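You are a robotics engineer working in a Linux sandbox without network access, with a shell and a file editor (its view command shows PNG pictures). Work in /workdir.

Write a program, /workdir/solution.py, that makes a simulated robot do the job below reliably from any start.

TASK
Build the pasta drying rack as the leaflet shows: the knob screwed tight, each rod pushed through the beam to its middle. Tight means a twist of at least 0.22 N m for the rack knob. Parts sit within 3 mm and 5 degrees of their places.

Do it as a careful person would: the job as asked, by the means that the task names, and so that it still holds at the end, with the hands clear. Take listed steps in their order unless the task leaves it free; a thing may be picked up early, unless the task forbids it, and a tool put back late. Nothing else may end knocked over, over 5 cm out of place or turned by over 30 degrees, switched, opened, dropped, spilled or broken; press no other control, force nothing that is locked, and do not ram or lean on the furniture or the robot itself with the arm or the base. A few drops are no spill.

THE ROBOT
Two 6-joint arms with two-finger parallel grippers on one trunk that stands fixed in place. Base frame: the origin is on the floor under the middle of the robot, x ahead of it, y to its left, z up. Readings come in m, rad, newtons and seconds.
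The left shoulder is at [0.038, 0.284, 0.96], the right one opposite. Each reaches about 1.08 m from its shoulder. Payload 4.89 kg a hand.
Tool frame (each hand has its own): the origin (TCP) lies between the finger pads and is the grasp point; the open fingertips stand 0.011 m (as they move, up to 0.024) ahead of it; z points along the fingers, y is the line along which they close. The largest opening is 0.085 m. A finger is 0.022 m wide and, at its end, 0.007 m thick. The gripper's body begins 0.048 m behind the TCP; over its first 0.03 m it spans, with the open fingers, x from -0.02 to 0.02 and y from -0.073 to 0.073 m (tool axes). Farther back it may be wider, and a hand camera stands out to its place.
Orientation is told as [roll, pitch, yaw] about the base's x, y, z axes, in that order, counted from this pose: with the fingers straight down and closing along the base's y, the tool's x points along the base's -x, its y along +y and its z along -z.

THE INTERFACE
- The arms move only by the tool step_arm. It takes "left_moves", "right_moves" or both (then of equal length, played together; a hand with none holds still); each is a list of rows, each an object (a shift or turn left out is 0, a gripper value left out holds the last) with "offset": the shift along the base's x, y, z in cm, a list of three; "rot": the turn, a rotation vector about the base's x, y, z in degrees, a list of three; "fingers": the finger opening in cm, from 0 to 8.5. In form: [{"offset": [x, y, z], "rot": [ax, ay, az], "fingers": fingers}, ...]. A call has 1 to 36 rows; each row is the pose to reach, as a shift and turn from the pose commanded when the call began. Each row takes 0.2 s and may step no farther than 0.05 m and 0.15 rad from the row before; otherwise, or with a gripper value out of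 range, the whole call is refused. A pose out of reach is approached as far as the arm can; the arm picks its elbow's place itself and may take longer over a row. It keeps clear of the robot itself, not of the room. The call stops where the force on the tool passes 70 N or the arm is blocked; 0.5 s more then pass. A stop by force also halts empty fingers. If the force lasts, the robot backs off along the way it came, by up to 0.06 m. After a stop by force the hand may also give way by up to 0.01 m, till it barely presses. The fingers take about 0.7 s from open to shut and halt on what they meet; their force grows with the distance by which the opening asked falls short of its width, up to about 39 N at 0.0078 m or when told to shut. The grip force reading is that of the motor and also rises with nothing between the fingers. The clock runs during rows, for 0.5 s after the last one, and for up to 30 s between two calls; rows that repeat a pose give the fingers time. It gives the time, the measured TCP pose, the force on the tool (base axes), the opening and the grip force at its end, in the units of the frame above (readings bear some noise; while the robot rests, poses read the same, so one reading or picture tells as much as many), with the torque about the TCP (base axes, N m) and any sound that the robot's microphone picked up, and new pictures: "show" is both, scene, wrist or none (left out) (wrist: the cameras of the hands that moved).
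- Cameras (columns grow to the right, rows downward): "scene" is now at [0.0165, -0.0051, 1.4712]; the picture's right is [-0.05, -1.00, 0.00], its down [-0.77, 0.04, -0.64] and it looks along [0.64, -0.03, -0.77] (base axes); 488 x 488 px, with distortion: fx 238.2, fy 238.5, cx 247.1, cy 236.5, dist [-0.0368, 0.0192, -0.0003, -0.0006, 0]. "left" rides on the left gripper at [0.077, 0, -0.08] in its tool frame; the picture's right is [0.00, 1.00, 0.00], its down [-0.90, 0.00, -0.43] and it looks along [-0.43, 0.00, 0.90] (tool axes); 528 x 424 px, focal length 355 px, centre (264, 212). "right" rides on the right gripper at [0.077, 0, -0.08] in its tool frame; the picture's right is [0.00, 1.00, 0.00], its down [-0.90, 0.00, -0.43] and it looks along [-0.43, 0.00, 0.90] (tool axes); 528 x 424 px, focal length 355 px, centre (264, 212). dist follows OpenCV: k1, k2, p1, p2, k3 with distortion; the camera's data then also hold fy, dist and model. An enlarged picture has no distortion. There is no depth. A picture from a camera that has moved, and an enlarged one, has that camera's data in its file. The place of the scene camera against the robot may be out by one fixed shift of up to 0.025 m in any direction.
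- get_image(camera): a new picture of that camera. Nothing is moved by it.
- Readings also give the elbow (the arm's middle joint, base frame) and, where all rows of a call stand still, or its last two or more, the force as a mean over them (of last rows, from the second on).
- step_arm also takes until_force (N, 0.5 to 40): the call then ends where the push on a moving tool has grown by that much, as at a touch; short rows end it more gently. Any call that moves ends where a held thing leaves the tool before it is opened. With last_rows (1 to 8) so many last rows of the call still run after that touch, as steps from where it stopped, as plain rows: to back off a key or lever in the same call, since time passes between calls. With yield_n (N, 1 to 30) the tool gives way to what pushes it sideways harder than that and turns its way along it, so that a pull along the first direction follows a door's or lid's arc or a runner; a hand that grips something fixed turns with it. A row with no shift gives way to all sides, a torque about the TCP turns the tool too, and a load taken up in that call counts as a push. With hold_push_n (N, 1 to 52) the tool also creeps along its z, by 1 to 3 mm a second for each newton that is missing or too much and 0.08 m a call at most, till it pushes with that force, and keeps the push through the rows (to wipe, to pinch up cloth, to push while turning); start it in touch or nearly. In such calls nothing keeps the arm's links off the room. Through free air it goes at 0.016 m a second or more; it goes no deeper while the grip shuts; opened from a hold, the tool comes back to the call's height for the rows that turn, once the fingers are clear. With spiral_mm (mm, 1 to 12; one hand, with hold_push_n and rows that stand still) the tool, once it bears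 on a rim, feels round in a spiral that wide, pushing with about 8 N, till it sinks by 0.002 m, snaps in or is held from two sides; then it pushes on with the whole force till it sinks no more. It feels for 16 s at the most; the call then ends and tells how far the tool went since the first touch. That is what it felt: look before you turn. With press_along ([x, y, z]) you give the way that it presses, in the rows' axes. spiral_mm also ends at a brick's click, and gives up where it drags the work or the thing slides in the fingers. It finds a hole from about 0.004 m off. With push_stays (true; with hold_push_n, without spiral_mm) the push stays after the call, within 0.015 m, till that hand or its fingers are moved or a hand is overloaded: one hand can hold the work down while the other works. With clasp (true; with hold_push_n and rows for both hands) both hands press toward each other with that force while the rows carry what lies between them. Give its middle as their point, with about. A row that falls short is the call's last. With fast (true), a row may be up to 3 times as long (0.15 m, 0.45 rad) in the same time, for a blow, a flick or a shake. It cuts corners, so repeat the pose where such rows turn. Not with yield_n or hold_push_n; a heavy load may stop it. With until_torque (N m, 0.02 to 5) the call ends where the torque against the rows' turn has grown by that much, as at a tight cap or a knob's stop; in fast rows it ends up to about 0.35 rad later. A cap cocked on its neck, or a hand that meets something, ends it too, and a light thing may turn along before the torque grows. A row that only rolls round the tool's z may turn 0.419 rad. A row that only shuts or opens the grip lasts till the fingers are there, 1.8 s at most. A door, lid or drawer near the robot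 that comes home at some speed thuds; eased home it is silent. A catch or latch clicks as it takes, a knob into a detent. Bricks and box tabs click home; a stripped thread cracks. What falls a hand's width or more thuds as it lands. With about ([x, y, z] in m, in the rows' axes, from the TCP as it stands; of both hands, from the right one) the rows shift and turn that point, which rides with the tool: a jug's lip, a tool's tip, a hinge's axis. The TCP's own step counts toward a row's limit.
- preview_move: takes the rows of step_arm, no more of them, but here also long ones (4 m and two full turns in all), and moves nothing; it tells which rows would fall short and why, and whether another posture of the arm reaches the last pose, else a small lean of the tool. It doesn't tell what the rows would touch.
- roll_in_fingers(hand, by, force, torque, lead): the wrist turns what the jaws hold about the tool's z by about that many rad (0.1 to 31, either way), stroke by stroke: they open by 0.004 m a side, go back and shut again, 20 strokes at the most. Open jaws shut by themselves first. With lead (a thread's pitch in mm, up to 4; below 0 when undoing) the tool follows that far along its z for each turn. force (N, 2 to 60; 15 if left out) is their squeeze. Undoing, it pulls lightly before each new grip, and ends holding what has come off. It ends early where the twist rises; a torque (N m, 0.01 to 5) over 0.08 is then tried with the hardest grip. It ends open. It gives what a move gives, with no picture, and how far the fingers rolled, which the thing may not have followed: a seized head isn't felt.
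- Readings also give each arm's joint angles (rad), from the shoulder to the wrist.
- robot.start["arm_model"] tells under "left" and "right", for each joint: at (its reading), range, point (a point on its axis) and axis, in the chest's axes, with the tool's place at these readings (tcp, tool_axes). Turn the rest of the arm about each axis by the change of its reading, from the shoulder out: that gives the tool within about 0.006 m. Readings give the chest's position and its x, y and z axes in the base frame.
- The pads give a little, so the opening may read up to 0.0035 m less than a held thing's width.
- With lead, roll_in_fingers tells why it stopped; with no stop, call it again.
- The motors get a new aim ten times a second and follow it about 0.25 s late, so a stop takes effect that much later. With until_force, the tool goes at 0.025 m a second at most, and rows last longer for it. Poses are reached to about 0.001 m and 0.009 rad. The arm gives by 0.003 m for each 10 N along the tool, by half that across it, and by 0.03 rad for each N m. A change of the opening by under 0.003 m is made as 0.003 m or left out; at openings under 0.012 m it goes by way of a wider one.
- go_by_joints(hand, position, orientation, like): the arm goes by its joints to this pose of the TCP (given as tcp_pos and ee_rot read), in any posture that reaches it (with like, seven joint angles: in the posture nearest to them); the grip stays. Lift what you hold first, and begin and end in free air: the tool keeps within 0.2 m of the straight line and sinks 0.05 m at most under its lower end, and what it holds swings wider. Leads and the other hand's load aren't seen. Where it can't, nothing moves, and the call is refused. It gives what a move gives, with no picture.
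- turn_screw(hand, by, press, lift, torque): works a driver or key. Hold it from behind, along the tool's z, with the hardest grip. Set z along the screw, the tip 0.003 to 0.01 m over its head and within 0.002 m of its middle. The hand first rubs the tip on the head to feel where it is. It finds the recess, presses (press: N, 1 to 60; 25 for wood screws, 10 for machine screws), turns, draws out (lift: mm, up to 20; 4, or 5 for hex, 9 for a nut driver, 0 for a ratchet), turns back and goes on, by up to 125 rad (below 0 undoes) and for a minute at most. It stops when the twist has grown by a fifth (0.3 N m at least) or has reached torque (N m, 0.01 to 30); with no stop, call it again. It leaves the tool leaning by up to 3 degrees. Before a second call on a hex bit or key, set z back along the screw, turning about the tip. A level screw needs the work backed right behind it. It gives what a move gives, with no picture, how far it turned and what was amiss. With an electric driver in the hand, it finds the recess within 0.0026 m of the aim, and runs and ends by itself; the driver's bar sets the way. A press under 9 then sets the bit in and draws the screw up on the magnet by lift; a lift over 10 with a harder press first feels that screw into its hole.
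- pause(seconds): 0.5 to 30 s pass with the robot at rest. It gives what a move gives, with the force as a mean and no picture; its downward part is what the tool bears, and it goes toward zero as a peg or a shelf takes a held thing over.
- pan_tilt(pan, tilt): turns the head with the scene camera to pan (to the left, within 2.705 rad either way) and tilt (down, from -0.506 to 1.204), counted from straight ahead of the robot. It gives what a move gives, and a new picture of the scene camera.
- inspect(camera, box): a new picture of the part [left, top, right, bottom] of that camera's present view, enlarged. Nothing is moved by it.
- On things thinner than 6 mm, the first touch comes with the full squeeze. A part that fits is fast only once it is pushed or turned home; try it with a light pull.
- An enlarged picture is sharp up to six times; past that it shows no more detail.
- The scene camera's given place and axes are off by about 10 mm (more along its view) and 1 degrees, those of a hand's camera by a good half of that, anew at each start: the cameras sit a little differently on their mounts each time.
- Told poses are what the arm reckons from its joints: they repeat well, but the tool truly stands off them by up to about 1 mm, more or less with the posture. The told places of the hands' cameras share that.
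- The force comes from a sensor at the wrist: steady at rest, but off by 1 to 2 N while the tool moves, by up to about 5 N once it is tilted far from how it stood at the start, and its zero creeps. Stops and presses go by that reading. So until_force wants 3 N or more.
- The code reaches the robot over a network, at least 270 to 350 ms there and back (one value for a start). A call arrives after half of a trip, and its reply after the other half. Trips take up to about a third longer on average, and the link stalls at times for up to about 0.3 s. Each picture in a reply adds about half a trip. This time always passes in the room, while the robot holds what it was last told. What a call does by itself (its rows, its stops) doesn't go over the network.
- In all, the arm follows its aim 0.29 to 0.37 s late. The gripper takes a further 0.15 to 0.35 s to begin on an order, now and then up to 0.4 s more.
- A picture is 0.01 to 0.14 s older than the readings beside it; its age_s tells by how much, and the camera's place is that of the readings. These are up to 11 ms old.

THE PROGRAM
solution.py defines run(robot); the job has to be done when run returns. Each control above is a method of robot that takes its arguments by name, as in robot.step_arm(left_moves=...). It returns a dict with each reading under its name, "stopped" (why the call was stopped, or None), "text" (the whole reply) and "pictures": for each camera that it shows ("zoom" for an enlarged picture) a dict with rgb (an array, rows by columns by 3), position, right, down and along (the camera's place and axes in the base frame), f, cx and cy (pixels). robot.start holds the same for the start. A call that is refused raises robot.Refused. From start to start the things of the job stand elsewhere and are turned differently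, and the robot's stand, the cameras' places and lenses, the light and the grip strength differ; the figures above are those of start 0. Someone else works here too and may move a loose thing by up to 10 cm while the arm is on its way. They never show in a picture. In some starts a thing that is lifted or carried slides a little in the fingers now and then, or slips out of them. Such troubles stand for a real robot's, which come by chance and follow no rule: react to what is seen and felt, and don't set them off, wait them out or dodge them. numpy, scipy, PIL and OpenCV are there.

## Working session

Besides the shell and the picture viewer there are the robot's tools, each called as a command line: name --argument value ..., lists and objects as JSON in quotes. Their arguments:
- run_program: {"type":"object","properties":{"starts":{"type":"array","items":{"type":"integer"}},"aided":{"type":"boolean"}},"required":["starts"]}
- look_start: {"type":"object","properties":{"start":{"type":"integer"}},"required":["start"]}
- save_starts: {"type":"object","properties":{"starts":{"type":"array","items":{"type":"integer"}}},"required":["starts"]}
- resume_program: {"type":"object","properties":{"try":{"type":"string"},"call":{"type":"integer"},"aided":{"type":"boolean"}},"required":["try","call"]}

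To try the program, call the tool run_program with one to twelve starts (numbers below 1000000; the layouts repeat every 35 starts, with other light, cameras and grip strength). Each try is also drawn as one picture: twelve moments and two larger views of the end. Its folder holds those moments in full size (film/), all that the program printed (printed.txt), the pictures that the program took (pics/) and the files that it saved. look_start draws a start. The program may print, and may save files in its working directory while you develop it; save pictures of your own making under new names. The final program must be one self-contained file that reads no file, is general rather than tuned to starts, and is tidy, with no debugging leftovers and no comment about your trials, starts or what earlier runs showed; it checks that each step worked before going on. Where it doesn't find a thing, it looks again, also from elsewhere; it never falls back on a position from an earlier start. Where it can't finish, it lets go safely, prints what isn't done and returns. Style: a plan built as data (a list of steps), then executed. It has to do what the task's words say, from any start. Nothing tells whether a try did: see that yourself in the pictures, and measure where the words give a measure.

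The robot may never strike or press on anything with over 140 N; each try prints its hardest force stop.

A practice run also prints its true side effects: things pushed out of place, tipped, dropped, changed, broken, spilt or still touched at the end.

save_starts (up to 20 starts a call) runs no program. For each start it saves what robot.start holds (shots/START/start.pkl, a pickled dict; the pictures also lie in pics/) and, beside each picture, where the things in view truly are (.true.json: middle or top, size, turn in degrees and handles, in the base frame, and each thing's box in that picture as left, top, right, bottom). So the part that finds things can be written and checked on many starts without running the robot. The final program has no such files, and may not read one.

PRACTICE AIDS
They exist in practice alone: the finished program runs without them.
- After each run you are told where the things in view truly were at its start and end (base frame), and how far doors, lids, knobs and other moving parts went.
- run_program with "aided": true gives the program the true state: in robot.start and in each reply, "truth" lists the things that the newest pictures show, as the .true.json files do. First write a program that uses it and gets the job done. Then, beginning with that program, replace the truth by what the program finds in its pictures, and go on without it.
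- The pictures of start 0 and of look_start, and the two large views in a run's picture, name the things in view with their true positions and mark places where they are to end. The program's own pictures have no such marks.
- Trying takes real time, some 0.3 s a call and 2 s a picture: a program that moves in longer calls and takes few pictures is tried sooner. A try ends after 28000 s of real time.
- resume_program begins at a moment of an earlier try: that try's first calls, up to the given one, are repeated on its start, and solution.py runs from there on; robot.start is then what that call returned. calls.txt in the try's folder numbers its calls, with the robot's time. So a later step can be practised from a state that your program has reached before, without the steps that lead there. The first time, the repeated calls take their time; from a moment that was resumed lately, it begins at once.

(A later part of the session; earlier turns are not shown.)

```bash
cd /workdir && ls dev && wc -l dev/[a-h]_*.py && cat dev/b.sh && cat dev/h_steps.py
```

```text
a_geom.py
b.sh
b_vision.py
build.py
c_parts.py
d_arm.py
devlib.py
dry.py
e_hand.py
ed.py
f_find.py
fing.pkl
g_bench.py
h_steps.py
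kin.py
lay
lg.sh
lib0.py
lib1.py
mont.py
mounts.pkl
old
pm.py
t_cal.py
t_d1.py
t_dims.py
t_f2.py
t_f3.py
t_f4.py
t_find.py
t_fing.py
t_hold.py
t_ik.py
t_k1.py
t_lay.py
t_r1.py
t_r2.py
t_r3.py
t_r4.py
t_r5.py
t_reach.py
t_reach2.py
t_rod.py
t_slide.py
t_snap.py
t_sp.py
t_stat.py
t_swing.py
t_top.py
t_v.py
vl.py
x_drop.py
x_exp1.py
x_keys.py
x_log.py
x_run.py
x_survey.py
   69 dev/a_geom.py
  230 dev/b_vision.py
  257 dev/c_parts.py
  112 dev/d_arm.py
  227 dev/e_hand.py
   91 dev/f_find.py
  318 dev/g_bench.py
  560 dev/h_steps.py
 1864 total
cd /workdir/dev; python build.py a_geom.py b_vision.py c_parts.py d_arm.py e_hand.py f_find.py g_bench.py h_steps.py "$@"; wc -l ../solution.py; date


# ---------------------------------------------------------------- handling

def locate(bench, hand, thing, rise=0.0005):
    """Measures a loose thing from close by."""
    view = hand.look(thing.blocks(0.01)).behind(bench.blocks(thing))
    tilt = 0.5 if thing.kind is ROD else 0
    fitted = track(thing.kind.outline, [view], thing.pose, (0.005, 0.005, rise, 0, tilt, 2 if thing.kind.period else 0), 0.005,
                   lattice((0.012, 0.002), (0.012, 0.002), None, None, None, (4, 1) if thing.kind.period else None))
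    if min(fitted.support, fitted.weakest + 0.2) < PLAUSIBLE:
        raise Trouble(f"the {thing.kind.name} isn't where it lay")
    thing.pose = fitted.pose


def close_on(hand, kind, place, grasp):
    """Lowers the fingers round a part and shuts them."""
    tool = place @ grasp.tool
    hand.way_out = tool @ shift(z=-LIFT)
    hand.in_vain.append(tool)
    if gap(hand.target, tool)[0] > 0.04 or abs(hand.opening - grasp.opening) > 0.003:
        hand.glide(tool @ shift(z=-0.035), opening=grasp.opening)
    if hand.straight(tool, rest=2, until_force=6):
        if gap(hand.tool, tool)[0] > 0.004:
            raise Trouble(f"the fingers met something on their way to the {kind.name}")
        hand.glide(hand.target @ shift(z=-0.001))
    hand.set_fingers(0)
    if abs(hand.opening - kind.width) > 0.003:
        hand.set_fingers(grasp.opening)
        raise Trouble(f"the fingers missed the {kind.name}")
    hand.in_vain.pop()
    miss = (inv(tool) @ hand.tool)[:3, 3]
    hand.held, hand.grip, hand.home = kind, shift(-miss[0], 0, -miss[2]) @ inv(grasp.tool), place


def take(bench, pick):
    """Looks at a thing and picks it up, unless it lies too far off for the planned grasp. If it slides, it is laid back."""
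    thing, planned = pick.thing, pick.thing.pose
    hand = bench.go(pick.side, planned @ pick.spin @ pick.grasp.tool @ shift(z=-HOVER), OPEN)
    locate(bench, hand, thing, 0.002 if thing.kind is ROD else 0.0005)
    distance, angle = gap(planned, thing.pose)
    if distance > 0.008 or angle > 4:
        return False
    close_on(hand, thing.kind, thing.pose @ pick.spin, pick.grasp)
    bench.loose.remove(thing)
    hand.way_out = shift(z=LIFT) @ hand.target
    hand.glide(hand.way_out, 0.012, rest=1)
    taken = hand.grip
    hand.regard()
    distance, angle = gap(taken, hand.grip)
    if (distance > 0.004 or angle > 6) and thing.pose[2, 2] > 0.9995:
        put(bench, pick.side, hand.home, pick.grasp.opening)
        bench.loose[-1] = thing
        return False
    return True


def put(bench, side, place, opening):
    """Sets the held thing down."""
    def tool(height):
        return shift(z=height) @ place @ inv(hand.grip)

    hand = bench.hands[side]
    bench.go(side, tool(0.05))
    hand.regard()
    hand.way_out = tool(0.05)
    if not hand.straight(tool(0.012), until_force=6):
        hand.straight(tool(-0.01), 0.002, until_force=4)
    bench.loose.append(Thing(hand.held, place))
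    if (hand.tool @ hand.grip)[2, 3] > place[2, 3] + 0.012:
        raise Trouble(f"something lies where the {hand.held.name} is to go")
    hand.let_go(opening)


def lay_down(bench, hand):
    """Lays the held thing back, or on another free spot; if the hand can't set it down flat, just where it is."""
    hand.regard()
    opening = min(OPEN, hand.held.width + 0.014)
    spots, costs = free_spots(bench, hand.held, None, hand.tool[:3, 3])
    if hand.home is not None:
        spots, costs, hand.home = np.vstack([[hand.home], spots]), np.r_[-1, costs], None
    grasp = Grasp(shift(z=0.004) @ inv(hand.grip), opening, 0)
    place = plan_put(hand, grasp, spots, costs, bench.surroundings(None))[1]
    if place is not None:
        put(bench, hand.side, place, opening)
    elif len(spots):
        way = spots[costs.argmin()][:3, 3] - (hand.tool @ hand.grip)[:3, 3]
        bench.go(hand.side, pose(way * (1, 1, 0)) @ hand.target)
        hand.straight(pose((way[2] - 0.02) * Z) @ hand.target, 0.005, until_force=4)
        hand.let_go(opening)


def carry(bench, pick):
    for side in PARKS.keys() - {pick.side}:
        bench.park(side)
    if take(bench, pick):
        put(bench, pick.side, pick.goal, pick.grasp.opening)


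def rehouse(bench, things):
    pick = next(filter(None, (plan_rehouse(bench, thing) for thing in things)), None)
    if not pick:
        raise Trouble(f"neither hand can move the {things[0].kind.name}")
    carry(bench, pick)


def fetch(bench, seat):
    """Takes a part for this seat. Returns the grasp, or None if it first had to be moved or seen anew."""
    if not grasps_into(bench, seat, bench.rack):
        raise Trouble("the rack stands out of reach")
    pick = plan_fetch(bench, seat)
    if not pick:
        return rehouse(bench, bench.lying(seat.kind))
    if seat.kind is ROD:
        steady_rack(bench)
    return pick.grasp if take(bench, pick) else None


def regard(bench, seat, *views):
    """Measures how the part for this seat sits in the fingers, and makes sure that it can be brought in so."""
    hand = bench.hands[seat.side]
    if not hand.regard(*views):
        raise Trouble(f"the {seat.kind.name} isn't to be seen in the fingers")
    turned = min(gap(inv(grasp.tool), hand.grip)[1] for grasp in TO_BUILD[seat.kind])
    if turned > 25 or turned > 5 and not serves(bench, seat, bench.rack, inv(hand.grip), hand.opening):
        raise Trouble(f"the {seat.kind.name} has turned too far in the fingers")


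def sight(bench, hand, over, outline, guess):
    """Measures something on top of the rack from both sides of a pose of the tool."""
    views = []
    for side in (1, -1):
        hand.glide(over @ shift(y=side * SIDE_STEP), rest=3)
        view = hand.look(placed(bench.rack, [upright_block(0.025, 0.025, -0.015, 0.065)]))
        views.append(view.behind(hand.load(view.tool, 0.001)))
    fitted = track(outline, views, guess, (0.003, 0.003, 0.003, 0.2, 0.2, 1), 0.003, lattice(*[(0.012, 0.0015)] * 3))
    if fitted.support < PLAUSIBLE:
        raise Trouble("the top of the rack doesn't look as it should")
    return fitted.pose


def aim_at_socket(bench, seat, over):
    hand = bench.hands[seat.side]
    hand.glide(over, rest=3)
    views = [hand.look(), hand.look(placed(bench.place(POST_SEAT), [lying_block(0.015, 0.03, 0.06)]))]
    regard(bench, seat, *views)
    fitted = track(BASE.outline, [view.behind(hand.load(view.tool, 0.001)) for view in views], bench.place(BASE_SEAT),
                   (0.003, 0.003, 0.002, 0.2, 0.2, 1), 0.003, lattice((0.012, 0.002), (0.012, 0.002)))
    if fitted.support < PLAUSIBLE:
        raise Trouble("the base isn't where it stood")
    bench.rack = fitted.pose @ inv(BASE_SEAT.pose)


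def aim_at_stud(bench, seat, over):
    hand = bench.hands[seat.side]
    bench.rack = sight(bench, hand, over, rack_outline(bench.built), bench.rack)
    hand.glide(over, rest=2)
    regard(bench, seat)


def lower(bench, seat):
    """Brings the held part over its seat and lowers it till it is home; where it catches, it aims anew."""
    def tool(height, aside=(0, 0)):
        return bench.rack @ shift(*aside, height) @ seat.pose @ inv(hand.grip)

    def height():
        return (inv(bench.rack) @ hand.tool @ hand.grip - seat.pose)[2, 3]

    hand, over = bench.hands[seat.side], seat.entry + seat.hover
    bench.go(seat.side, tool(over + 0.03) if seat is POST_SEAT else tool(over) @ shift(0, SIDE_STEP, -0.005))
    regard(bench, seat)
    for aside in 0.001 * np.array([(0, 0), (0, 0), (1, 0), (-1, 0), (0, 1), (0, -1)]):
        (aim_at_socket if seat is POST_SEAT else aim_at_stud)(bench, seat, tool(over))
        hand.way_out = tool(over)
        hand.settle(tool(seat.entry + 0.003, aside), hand.grip[:3, 3], -Z)
        hand.straight(tool(-0.005, aside), 0.003, until_force=5)
        if seat.rest + 0.0015 < height() < seat.entry - 0.01:
            hand.straight(tool(-0.008, aside), 0.002, until_force=12)
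        if seat is BEAM_SEAT:
            hand.regard(hand.look().behind(POST_SEAT.blocks(bench.rack, 0.002)[1:]))
        if height() < seat.rest + seat.drop:
            return
        hand.glide(tool(over), 0.005)
    raise Trouble(f"the {seat.kind.name} doesn't go home")


def run_down(hand):
    """Screws the knob down till the twist rises, and draws the fingers back."""
    hand.held = None
    for _ in range(4):
        if hand.call("roll_in_fingers", hand=hand.side, by=25, lead=1.0, force=15, torque=0.08)["stopped"]:
            break
    hand.aim = hand.told
    hand.let_go(0.055)


TIGHT = 0.33   # N m; half as much again as is asked for
STEADYING_PUSH = 15   # N; keeps the rack from turning on the table


def wring(hand):
    """Turns the gripped knob in small steps till the twist says that it is tight."""
    def step(degrees, push=STEADYING_PUSH):
        hand.call("step_arm", **{f"{hand.side}_moves": [{"rot": [0, 0, -degrees]}] * 3}, hold_push_n=push)
        return float(hand.read("torque")[2])

    zero = (step(0) + step(0)) / 2
    twists, turned = [0.0, 0.0], 0.0
    while np.mean(twists[-2:]) < TIGHT and turned < 75:
        degrees = float(np.clip((TIGHT - max(twists)) / 0.03, 1.5, 8))
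        turned += degrees
        twists.append(step(degrees) - zero)
    step(-1.5, 1)
    hand.aim = hand.told
    return np.mean(twists[-2:]) >= TIGHT


def find_beam(bench, view, freedom=(0.005, 0.005, 0.002, 0.5, 0.5, 2), reach=0.005):
    view = view.behind([b for seat in bench.built[3:] for b in seat.blocks(bench.rack, 0.001)])
    moves = lattice(*[(4 * spread, 0.002) if spread else None for spread in freedom[:2]], None, None, None, (3 * freedom[5], 1.5))
    fitted = track(BEAM.outline, [view], bench.place(BEAM_SEAT), freedom, reach, moves)
    if fitted.support < PLAUSIBLE:
        raise Trouble("the beam isn't where it was")
    bench.rack = fitted.pose @ inv(BEAM_SEAT.pose)


def steady_rack(bench):
    """The left hand takes hold of the post, so that the rack doesn't give way to the rods."""
    if bench.hands["left"].steadying:
        return
    find_beam(bench, bench.go("left", bench.rack @ TOP_VIEW, OPEN).look())
    hold = bench.rack @ STEADY_HOLD
    hand = bench.go("left", hold @ shift(z=-HOVER), 0.06)
    hand.way_out = hand.target
    if hand.straight(hold, 0.005, rest=2, until_force=3):
        raise Trouble("the fingers met something on their way to the post")
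    hand.steadying = True
    hand.set_fingers(0)
    if abs(hand.opening - POST.width) > 0.003:
        raise Trouble("the fingers missed the post")


def thread(bench, seat):
    """Aims the held rod at its hole and pushes it in as far as the fingers allow. Returns where its middle then is."""
    def tool(along, up=0.0):
        return bench.place(seat) @ shift(along, 0, up) @ inv(hand.grip)

    hand, touch = bench.hands[seat.side], -ROD_HALF - BEAM_SIDE
    over_beam = [b for other in bench.built if other.kind in (BEAM, ROD) for b in other.blocks(shift(z=SAG) @ bench.rack)]
    bench.go(seat.side, tool(*ROD_WAY[0]), avoid=over_beam)
    for _ in range(4):
        above = hand.look()
        regard(bench, seat, above)
        find_beam(bench, above.behind(hand.load(above.tool, 0.001)))
        hand.glide([tool(*station) for station in ROD_WAY], rest=3)
        hand.way_out = tool(*ROD_WAY[2])
        whole, near = hand.look(), hand.look(placed(bench.place(seat), [block((-0.04, -0.015, -0.015), (0, 0.015, 0.015))]))
        aimed = hand.grip
        if hand.regard(whole, near) and gap(aimed, hand.grip)[1] < 1:
            find_beam(bench, near.behind(hand.load(near.tool, 0.0005)), (0.002, 0, 0.002, 0, 0, 0), 0.002)
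            hand.way_out = tool(ROD_WAY[2][0])
            hand.settle(tool(touch - 0.004), apply(hand.grip, ROD_HALF * X), bench.place(seat)[:3, 0])
            if not hand.straight(tool(touch + 0.012), 0.003, until_force=5):
                hand.straight(tool(-STAND_OFF), 0.005, rest=2, until_force=10)
                offset = (inv(bench.place(seat)) @ hand.tool @ hand.grip)[0, 3]
                if offset > -STAND_OFF - 0.008:
                    return offset
        hand.glide(hand.way_out, 0.008, rest=2)
        hand.way_out = None
        regard(bench, seat)
        hand.glide([tool(*station) for station in ROD_WAY[1::-1]], rest=3)
    raise Trouble("the rod doesn't go into its hole")


def droop(offset):
    """How a rod tips in its hole: by all the play, once its middle is out of the beam."""
    return turn(Y, np.degrees(PLAY / BEAM_SIDE) * np.sign(offset) * (abs(offset) > BEAM_SIDE))


def rod_offset(views, place):
    """How far the rod in this hole stands off its middle, or None if the views show no rod there."""
    def trial(offset):
        fitted = fit(moved(ROD.outline, shift(offset, 0, -PLAY)), views, place @ droop(offset), (0.01, 0, 0, 0, 0.3, 0.7), 0.003)
        return fitted.support + fitted.weakest, offset + (inv(place) @ fitted.pose)[0, 3]

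    merit, offset = max(trial(offset) for offset in np.r_[-0.12:0.121:0.005, -0.012:0.0121:0.002])
    return offset if merit > 1.3 else None


def rod_offsets(bench, seats, lookout):
    view = bench.go("right", lookout @ ROD_VIEW, OPEN).look()
    find_beam(bench, view)
    return [rod_offset([view.behind(bench.blocks(seat))], bench.place(seat)) for seat in seats]


def centre(bench, seat, offset):
    """Takes a rod near its end, holds it level so that it doesn't bind, and slides it to its middle."""
    steady_rack(bench)
    grasp, hold = TO_BUILD[ROD][0], max(-0.1, -0.16 - offset)
    place = bench.place(seat) @ droop(offset) @ shift(x=offset + hold)
    hand = bench.go(seat.side, place @ grasp.tool @ shift(z=-0.035), grasp.opening)
    close_on(hand, ROD, place, grasp)
    hand.held = None
    level, home = (bench.place(seat) @ shift(x=hold + x) @ inv(hand.grip) for x in (offset, 0))
    hand.straight([level] * 3 + [home], 0.003, rest=2, until_force=5)
    hand.let_go(grasp.opening)


# ---------------------------------------------------------------- the steps
# Each returns True once it has found its work done; else it is called again.

LOOKOUTS = [[("right", (0.76, -0.33, 1.14), 0, 0), ("left", (0.76, 0.33, 1.14), 0, 0), ("left", (0.72, 0.03, 1.14), 0, 0)],
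            [("left", (0.6, 0.3, 1.14), -20, 0), ("left", (0.85, 0.35, 1.1), -40, -10),
             ("right", (0.6, -0.25, 1.14), 20, 0), ("right", (0.85, -0.2, 1.12), 40, -10)]]
OFF_MIDDLE = 0.0015


def free_hands(bench):
    """Draws back from close work and lays down what is still held."""
    for side in ("right", "left"):
        hand = bench.hands[side]
        if hand.steadying:
            hand.let_go(0.06)
        way_out, hand.way_out = hand.way_out, None
        if hand.held:
            hand.set_fingers(0)
            hand.check_load()
        if way_out is not None:
            hand.straight(way_out, 0.008)
        if hand.held:
            lay_down(bench, hand)
    return True


def calibrate(bench, side):
    y = np.sign(PARKS[side][1, 3])
    places = [hand_pose((0.7, 0.5 * y, 0.9), 0, 20), hand_pose((0.65, 0.25 * y, 0.9), 0, 20), hand_pose((0.45, 0.4 * y, 1.0), 0, 20)]
    if not any(bench.go(side, tool, avoid=bench.clutter()).calibrate() for tool in places):
        raise Trouble(f"the {side} camera doesn't make out its fingers")
    return True


def dropped_home(bench, seat):
    """Does the part sit in its seat?"""
    view = bench.go("left", bench.rack @ TOP_VIEW, OPEN, seat.blocks(bench.rack)).look(seat.blocks(bench.rack, 0.03))
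    fitted = track(seat.kind.outline, [view], shift(z=seat.rest) @ bench.place(seat), (0.003, 0.003, 0.001, 0.5, 0.5, 1), 0.003,
                   lattice((0.008, 0.002), (0.008, 0.002)))
    off = inv(bench.place(seat)) @ fitted.pose
    return fitted.quality > 0.7 and off[2, 3] < seat.rest + 0.003


def survey(bench):
    if POST_SEAT not in bench.built:
        bench.built = []
    views, (seat, *_) = [], [seat for seat in SEATS if seat not in bench.built] or [None]
    for lookouts in LOOKOUTS:
        views += [bench.go(side, hand_pose(*view), OPEN, bench.clutter()).look() for side, *view in lookouts]
        missing = bench.take_stock(views)
        if seat in (BEAM_SEAT, SPACER_SEAT, KNOB_SEAT) and missing == [seat.kind.name] and dropped_home(bench, seat):
            bench.built.append(seat)
            return True
        if not missing:
            return True
    raise Trouble(f"not to be found: {', '.join(missing)}")


def gauge(bench):
    (base,) = bench.lying(BASE)
    pick = cheapest(plan_take(bench, side, base, grasp, bench.surroundings(base)) for side in PARKS for grasp in TO_CARRY[BASE])
    if not pick:
        raise Trouble("neither hand reaches the base")
    locate(bench, bench.go(pick.side, base.pose @ pick.spin @ pick.grasp.tool @ shift(z=-HOVER), OPEN), base, 0.005)
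    change, bench.top = base.pose[2, 3] - bench.top, base.pose[2, 3]
    for thing in bench.loose:
        if thing is not base:
            thing.pose = shift(z=change) @ thing.pose
    return True


def choose_site(bench):
    """Where the left hand reaches the top of the rack and the right one its holes: where the base is, if that will do."""
    def good(site):
        return workable(bench, site @ inv(BASE_SEAT.pose))

    if bench.built:
        return True
    (base,) = bench.lying(BASE)
    grid = lattice((0.09, 0.015), (0.15, 0.015), None, None, None, (30, 10))
    costs = norm(grid[:, :3, 3], axis=1) / 0.05 + np.abs(grid[:, 1, 0]) * 3
    sites = shift(0.76, 0.06, bench.top) @ grid[np.argsort(costs)] @ turn(Z, -45)
    footprints = carried(sites, fill(BASE.blocks, 0.03))
    fixed = [b for thing in bench.lying(REST) + bench.lying(ROD) for b in thing.blocks()]
    sites = sites[(bench.inside(footprints) > 0) & (clearance(footprints, fixed) > 0.03)]
    here = [site for site in base.pose @ spins(BASE)[0] if abs(wrap(heading(site[:, 0]) + 45)) < 35 and good(site)]
    site = next(iter(here), None) if here else next((s for s in sites if good(shift(x=0.01) @ s) and good(s)), None)
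    if site is None:
        raise Trouble("there is no site for the rack within reach")
    bench.rack = site @ inv(BASE_SEAT.pose)
    return True


def on_site(bench):
    return bench.built or gap(bench.rack_on(bench.lying(BASE)[0].pose), bench.rack)[0] < 0.008


def clear_site(bench):
    in_the_way = [thing for thing in bench.loose if thing.kind not in (BASE, REST)
                  and clearance(fill(thing.blocks()), BASE_SEAT.blocks(bench.rack)) < 0.02]
    if on_site(bench) or not in_the_way:
        return True
    rehouse(bench, in_the_way)
    return False


def place_base(bench):
    if bench.built:
        return True
    if not on_site(bench):
        (base,) = bench.lying(BASE)
        pick = plan_carry(bench, base, bench.place(BASE_SEAT) @ spins(BASE)[0], np.zeros(4))
        if not pick:
            spots, costs = free_spots(bench, BASE, base, bench.rack[:3, 3])
            pick = plan_carry(bench, base, spots, costs) if len(spots) else None
        if not pick:
            raise Trouble("neither hand can move the base")
        carry(bench, pick)
        locate(bench, bench.hands[pick.side], bench.lying(BASE)[0])
        return False
    (base,) = bench.lying(BASE)
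    bench.loose.remove(base)
    bench.rack, bench.built = bench.rack_on(base.pose), [BASE_SEAT]
    return True


def lay_out(bench):
    """Lays the parts for the post and its top where the left hand can take them beside the growing rack."""
    awkward = [thing for seat in before(ROD_SEATS[0]) if seat not in bench.built and not plan_fetch(bench, seat)
               for thing in bench.lying(seat.kind)]
    pick = next(filter(None, (plan_rehouse(bench, thing) for thing in awkward)), None)
    if pick:
        carry(bench, pick)
    return not pick


def mount(bench, seat):
    if seat in bench.built:
        return True
    grasp, hand = fetch(bench, seat), bench.hands[seat.side]
    if not grasp:
        return False
    lower(bench, seat)
    bench.built.append(seat)
    if seat is KNOB_SEAT and norm(hand.grip[:2, 3]) < 0.001 and norm(hand.grip[:2, 2]) < 0.03:
        run_down(hand)
    else:
        hand.let_go(grasp.opening + 0.008)
    return True


def tighten(bench, seat):
    grasp = TO_BUILD[KNOB][0]
    over = shift(z=0.035) @ bench.place(seat) @ grasp.tool
    hand = bench.go(seat.side, over @ shift(y=SIDE_STEP), OPEN)
    knob = pose(sight(bench, hand, over, KNOB.outline, bench.place(seat))[:3, 3], bench.place(seat)[:3, :3])
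    hand.glide(over)
    close_on(hand, KNOB, knob, grasp)
    if knob[2, 3] > bench.place(seat)[2, 3] + 0.0025:
        run_down(hand)
        return False
    hand.held = None
    tight = wring(hand)
    hand.let_go(grasp.opening)
    return tight


def push_rod(bench, seat):
    if seat not in bench.built:
        grasp = fetch(bench, seat)
        if not grasp:
            return False
        offset = thread(bench, seat)
        bench.built.append(seat)
        bench.hands[seat.side].let_go(grasp.opening)
        centre(bench, seat, offset)
    (offset,) = rod_offsets(bench, [seat], bench.place(seat))
    if offset is None:
        (offset,) = rod_offsets(bench, [seat], bench.place(seat) @ shift(-0.04, 0, 0.05))
    if offset is None:
        bench.built.remove(seat)
        raise Trouble("a rod isn't in its hole")
    if abs(offset) > OFF_MIDDLE:
        centre(bench, seat, offset)
    return abs(offset) <= OFF_MIDDLE


def check_rods(bench):
    offsets = rod_offsets(bench, ROD_SEATS, bench.rack @ turn(Z, 90) @ shift(-0.02, 0, 0.05))
    doubtful = [seat for seat, offset in zip(ROD_SEATS, offsets) if offset is None or abs(offset) > OFF_MIDDLE + 0.0005]
    return all([push_rod(bench, seat) for seat in doubtful])


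def park(bench):
    for side in ("right", "left"):
        bench.park(side)
    return True


# ---------------------------------------------------------------- the plan

Step = namedtuple("Step", "title action arguments renewed", defaults=((), False))   # renewed: done anew after any trouble

PLAN = [
    Step("free the hands", free_hands, renewed=True),
    Step("find how the left camera sits", calibrate, ["left"]),
    Step("find how the right camera sits", calibrate, ["right"]),
    Step("find the parts", survey, renewed=True),
    Step("measure the table's height", gauge),
    Step("choose a site for the rack", choose_site, renewed=True),
    Step("clear the site", clear_site, renewed=True),
    Step("set the base on the site", place_base, renewed=True),
    Step("lay the parts ready", lay_out, renewed=True),
    Step("stand the post in the socket", mount, [POST_SEAT]),
    Step("lay the beam on the post", mount, [BEAM_SEAT]),
    Step("put the spacer ring on the stud", mount, [SPACER_SEAT]),
    Step("screw the knob on", mount, [KNOB_SEAT]),
    Step("tighten the knob", tighten, [KNOB_SEAT]),
    *[Step(f"push the {which} {pair} rod to its middle", push_rod, [seat])
      for (pair, which), seat in zip(product(("inner", "middle", "outer"), ("first", "second")), ROD_SEATS)],
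    Step("check all rods", check_rods),
    Step("take the hands away", park),
]
ROUNDS, PATIENCE = 8, 12   # calls of one step; troubles in all


def attempt(robot, bench, step):
    try:
        if any(step.action(bench, *step.arguments) for _ in range(ROUNDS)):
            return True
        print(f"{step.title}: it doesn't come right")
    except (Trouble, robot.Refused) as trouble:
        print(f"{step.title}: {trouble}")
    except (ValueError, IndexError, cv2.error) as error:
        print(f"{step.title}: it can't be worked out ({error})")
    return False


def run(robot):
    bench, todo, troubles = Bench(robot), list(PLAN), 0
    while todo and troubles < PATIENCE:
        if attempt(robot, bench, todo[0]):
            todo.pop(0)
        else:
            troubles += 1
            todo = [step for step in PLAN if step in todo or step.renewed]
    if not todo:
        print("The rack is built.")
        return
    for step in (PLAN[0], PLAN[-1]):
        any(attempt(robot, bench, step) for _ in range(3))
    print("Not done:", "; ".join(step.title for step in todo if not step.renewed))
```

```bash
cd /workdir && cat dev/a_geom.py dev/b_vision.py
```

```text
"""Builds the pasta drying rack: base, post, beam, spacer ring, knob and six rods."""
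from collections import namedtuple
from copy import copy
from dataclasses import dataclass
from itertools import product

import cv2
import numpy as np
from scipy.spatial import ConvexHull
from scipy.spatial.transform import Rotation

# ---------------------------------------------------------------- poses

X, Y, Z = np.eye(3)
inv = np.linalg.inv
norm = np.linalg.norm


def pose(at=(0, 0, 0), axes=np.eye(3)):
    out = np.eye(4)
    out[:3, :3], out[:3, 3] = axes, at
    return out


def shift(x=0.0, y=0.0, z=0.0):
    return pose((x, y, z))


def turn(axis, degrees):
    return pose(axes=cv2.Rodrigues(np.radians(degrees) * np.asarray(axis, float))[0])


def twist(six):
    """The pose with this shift (m) and rotation vector (rad)."""
    return pose(six[:3], cv2.Rodrigues(np.asarray(six[3:], float))[0])


def rotvec(axes):
    return Rotation.from_matrix(axes[:3, :3]).as_rotvec()


def apply(frame, points):
    return np.asarray(points, float) @ frame[:3, :3].T + frame[:3, 3]


def gap(a, b):
    """Distance (m) and angle (degrees) between two poses."""
    return norm(a[:3, 3] - b[:3, 3]), np.degrees(norm(rotvec(a[:3, :3] @ b[:3, :3].T)))


def between(a, b, share):
    axes = cv2.Rodrigues(share * rotvec(b[:3, :3] @ a[:3, :3].T))[0] @ a[:3, :3]
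    return pose(a[:3, 3] + share * (b[:3, 3] - a[:3, 3]), axes)


def heading(vector):
    return np.degrees(np.arctan2(vector[1], vector[0]))


def wrap(degrees, period=360):
    return (degrees + period / 2) % period - period / 2


DOWN = pose(axes=np.diag([-1.0, 1.0, -1.0]))


def hand_pose(at, yaw=0.0, pitch=0.0, roll=0.0):
    """Fingers down at a point; a pitch below zero points them ahead, along the yaw."""
    return pose(at) @ turn(Z, yaw) @ turn(Y, pitch) @ turn(X, roll) @ DOWN


# ---------------------------------------------------------------- pictures

class View:
    """A picture and the pose of the camera that took it."""

    def __init__(self, picture, camera, tool=None, screens=()):
        self.rgb = picture["rgb"].astype(np.float32)
        self.smooth = cv2.GaussianBlur(self.rgb, (0, 0), 0.7)
        self.f = picture["f"]
        self.centre = np.array([picture["cx"], picture["cy"]]) - 0.5
        self.size = np.array(self.rgb.shape[1::-1])
        self.camera, self.tool, self.screens = camera, tool, list(screens)

    def pixels(self, points, frame=np.eye(4)):
        local = apply(inv(self.camera) @ frame, points)
        return self.centre + self.f * local[..., :2] / np.maximum(local[..., 2:], 1e-3)

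    def holds(self, pixels, margin=3):
        return np.all((pixels > margin) & (pixels < self.size - 1 - margin), axis=-1)

    def colours(self, pixels):
        flat = np.asarray(pixels, np.float32).reshape(len(pixels), -1, 2)
        out = cv2.remap(self.smooth, flat, None, cv2.INTER_LINEAR, borderMode=cv2.BORDER_REPLICATE)
        return out.reshape(np.shape(pixels)[:-1] + (3,))

    def behind(self, blocks):
        """The same view, with what these blocks hide left out."""
        out = copy(self)
        out.screens = self.screens + list(blocks)
        return out

    def sees(self, points):
        """Which of these points lie in the picture and behind no screen."""
        return self.holds(self.pixels(points)) & ~hidden(points, self.camera[:3, 3], self.screens)


Block = namedtuple("Block", "frame half")


def block(low, high):
    low, high = np.minimum(low, high), np.maximum(low, high)
    return Block(pose((low + high) / 2), (high - low) / 2)


def placed(frame, blocks, grow=0.0):
    return [Block(frame @ b.frame, b.half + grow) for b in blocks]


def hidden(points, eye, blocks):
    """For each point: does the line of sight pass through one of the blocks?"""
    out = np.zeros(len(points), bool)
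    for frame, half in blocks:
        back = inv(frame)
        start = apply(back, eye)
        way = apply(back, points) - start
        way[np.abs(way) < 1e-9] = 1e-9
        a, b = (-half - start) / way, (half - start) / way
        enter, leave = np.minimum(a, b).max(1), np.maximum(a, b).min(1)
        out |= (enter < leave) & (enter < 1) & (leave > 0)
    return out


# ---------------------------------------------------------------- outlines and their fit

def line(a, b, spacing=0.002, inset=0.0012):
    """Points and tangents along a straight edge, without its very ends."""
    a, b = np.array(a, float), np.array(b, float)
    length = norm(b - a)
    way = (b - a) / length
    inset = min(inset, length / 4)
    steps = np.linspace(inset, length - inset, max(2, int(length / spacing)))
    return np.hstack([a + steps[:, None] * way, np.tile(way, (len(steps), 1))])


def circle(centre, radius, u=X, v=Y, count=28):
    angles = (np.arange(count) + 0.5) * 2 * np.pi / count
    cos, sin = np.cos(angles)[:, None], np.sin(angles)[:, None]
    return np.hstack([np.asarray(centre) + radius * (cos * u + sin * v), cos * v - sin * u])


def square(half, z, spacing=0.002):
    corners = [(half, half, z), (-half, half, z), (-half, -half, z), (half, -half, z)]
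    return np.vstack([line(corners[k - 1], corners[k], spacing) for k in range(4)])


def box_edges(low, high, eye, spacing=0.004):
    """The edges of a box that border on a face which the eye sees at not too flat an angle."""
    ends = np.array([low, high], float)
    reach = norm(eye - ends.mean(0))
    facing = np.array([ends[0] - eye, eye - ends[1]]) / reach
    out = [np.zeros((0, 6))]
    for along in range(3):
        i, j = (along + 1) % 3, (along + 2) % 3
        for m in range(2):
            for n in range(2):
                if max(facing[m, i], facing[n, j]) > 0.1:
                    a = ends[0].copy()
                    a[i], a[j] = ends[m, i], ends[n, j]
                    b = a.copy()
                    b[along] = ends[1, along]
                    out.append(line(a, b, spacing))
    return np.vstack(out)


def flanks(a, b, radius, eye, spacing=0.002):
    """The two lines that bound a cylinder as the eye sees it."""
    a, b = np.array(a, float), np.array(b, float)
    way = (b - a) / norm(b - a)
    toward = eye - a - (eye - a) @ way * way
    cos = min(1.0, radius / norm(toward))
    toward /= norm(toward)
    side = np.cross(way, toward) * np.sqrt(1 - cos ** 2)
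    return np.vstack([line(a + radius * (cos * toward + s * side), b + radius * (cos * toward + s * side), spacing)
                      for s in (1, -1)])


def facing_arc(ring, centre, eye, least=0.15):
    """The part of a circle on a cylinder that looks toward the eye."""
    out, sight = ring[:, :3] - centre, eye - ring[:, :3]
    return ring[np.sum(out * sight, 1) > least * norm(out, axis=1) * norm(sight, axis=1)]


def moved(outline, frame):
    """The outline of a thing that stands at this pose."""
    def moved_outline(eye):
        edges = outline(apply(inv(frame), eye))
        return np.hstack([apply(frame, edges[:, :3]), edges[:, 3:] @ frame[:3, :3].T])
    return moved_outline


Match = namedtuple("Match", "points normals targets weights")


def edge_strength(view, pixels, normals, offsets):
    """How sharply the colour changes across each edge sample, at these offsets from it."""
    along = normals[:, ::-1] * (1, -1)
    grid = (pixels[:, None, None] + offsets[None, :, None, None] * normals[:, None, None]
            + np.array([-1.5, 0, 1.5])[None, None, :, None] * along[:, None, None])
    profile = view.colours(grid).mean(2)
    change = norm(np.gradient(profile, offsets, axis=1), axis=2)
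    return change / (30 + profile.mean((1, 2))[:, None]) * 100


def visible_outline(view, outline, frame):
    """Points of the outline that the view shows, their pixels and their normals in the picture."""
    edges = outline(apply(inv(frame), view.camera[:3, 3]))
    points = edges[:, :3]
    pixels = view.pixels(points, frame)
    along = view.pixels(points + 1e-4 * edges[:, 3:], frame) - pixels
    keep = view.sees(apply(frame, points)) & (norm(along, axis=1) > 1e-9)
    along = along[keep] / norm(along[keep], axis=1)[:, None]
    return points[keep], pixels[keep], along[:, ::-1] * (1, -1)


def match(view, outline, frame, reach):
    """For each outline point the nearest clear edge in the picture, within reach (pixels)."""
    points, pixels, normals = visible_outline(view, outline, frame)
    if not len(points):
        return Match(points, normals, pixels, np.zeros(0))
    offsets = np.arange(-np.ceil(reach) - 1, np.ceil(reach) + 1.1, 0.5)
    strength = edge_strength(view, pixels, normals, offsets)
    inner = strength[:, 1:-1]
    peaks = (inner >= strength[:, :-2]) & (inner > strength[:, 2:]) & (inner > 2.0)
    merit = peaks * np.sqrt(np.minimum(inner, 25)) * np.exp(-0.5 * (offsets[1:-1] / reach) ** 2)
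    best, rows = merit.argmax(1) + 1, np.arange(len(points))
    before, top, after = (strength[rows, best + k] for k in (-1, 0, 1))
    found = offsets[best] + 0.25 * (before - after) / np.minimum(before - 2 * top + after, -1e-6)
    weights = (merit.max(1) > 0) * np.minimum(top / 8, 1)
    return Match(points, normals, pixels + np.clip(found, -reach - 1, reach + 1)[:, None] * normals, weights)


def misses(view, found, frame):
    return np.sum((view.pixels(found.points, frame) - found.targets) * found.normals, 1)


def pixels_per_metre(view, outline, frame):
    points = visible_outline(view, outline, frame)[0]
    return view.f / np.median(apply(inv(view.camera) @ frame, points)[:, 2]) if len(points) else view.f


CLEAR, PLAUSIBLE = 0.85, 0.5


class Fit(namedtuple("Fit", "pose support weakest count")):
    """A pose, the share of its outline that edges back, that share for the least sure direction, and its points."""

    @property
    def quality(self):
        return min(self.support, self.weakest)


def fit(outline, views, guess, freedom, reach=0.003, carriers=None):
    """Moves a pose till its outline lies on the edges in the views.

    freedom is the expected spread of the pose about the guess, along and about its own axes, in m and
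    degrees. With carriers, the pose counts from a frame that stood at these poses for the views.
    """
    spread = np.array(freedom, float) * [1, 1, 1, *[np.pi / 180] * 3]
    free = np.flatnonzero(spread)
    carriers = carriers or [np.eye(4)] * len(views)
    outlines = outline if isinstance(outline, list) else [outline] * len(views)
    scales = [pixels_per_metre(v, o, c @ guess) for v, o, c in zip(views, outlines, carriers)]
    now = guess
    for share in (1, 0.7, 0.45, 0.3, 0.18, 0.1, 0.05, 0.05):
        reaches = [np.clip(share * reach * s, 1.5, 45) for s in scales]
        found = [match(v, o, c @ now, r) for v, o, c, r in zip(views, outlines, carriers, reaches)]
        weights = np.concatenate([m.weights for m in found])
        limits = np.concatenate([np.full(len(m.points), r) for m, r in zip(found, reaches)])
        if np.count_nonzero(weights) < 8:
            return Fit(now, 0.0, 0.0, len(weights))

        def residual(at):
            return np.concatenate([misses(v, m, c @ at) for v, m, c in zip(views, found, carriers)])

        for _ in range(3):
            miss = residual(now)
            slope = np.stack([(residual(now @ twist(1e-5 * np.eye(6)[k])) - miss) / 1e-5 for k in free], 1)
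            trust = weights / (1 + (miss / (0.35 * limits)) ** 2) / (0.7 * limits) ** 2
            away = inv(guess) @ now
            away = np.r_[away[:3, 3], rotvec(away)][free]
            pull = 1 / (spread[free] ** 2 + 4 * away ** 2)
            step = np.zeros(6)
            step[free] = -np.linalg.solve(slope.T @ (slope * trust[:, None]) + np.diag(pull),
                                          slope.T @ (trust * miss) + pull * away)
            now = now @ twist(step)
    backed = np.clip(2 * weights - 0.6, 0, 1) * (np.abs(residual(now)) < 0.8 * limits)
    say = (slope[:, free < 2] / max(scales)) ** 2
    return Fit(now, backed.mean(), np.min((backed @ say + 0.5) / (say.sum(0) + 0.5), initial=1), len(weights))
```

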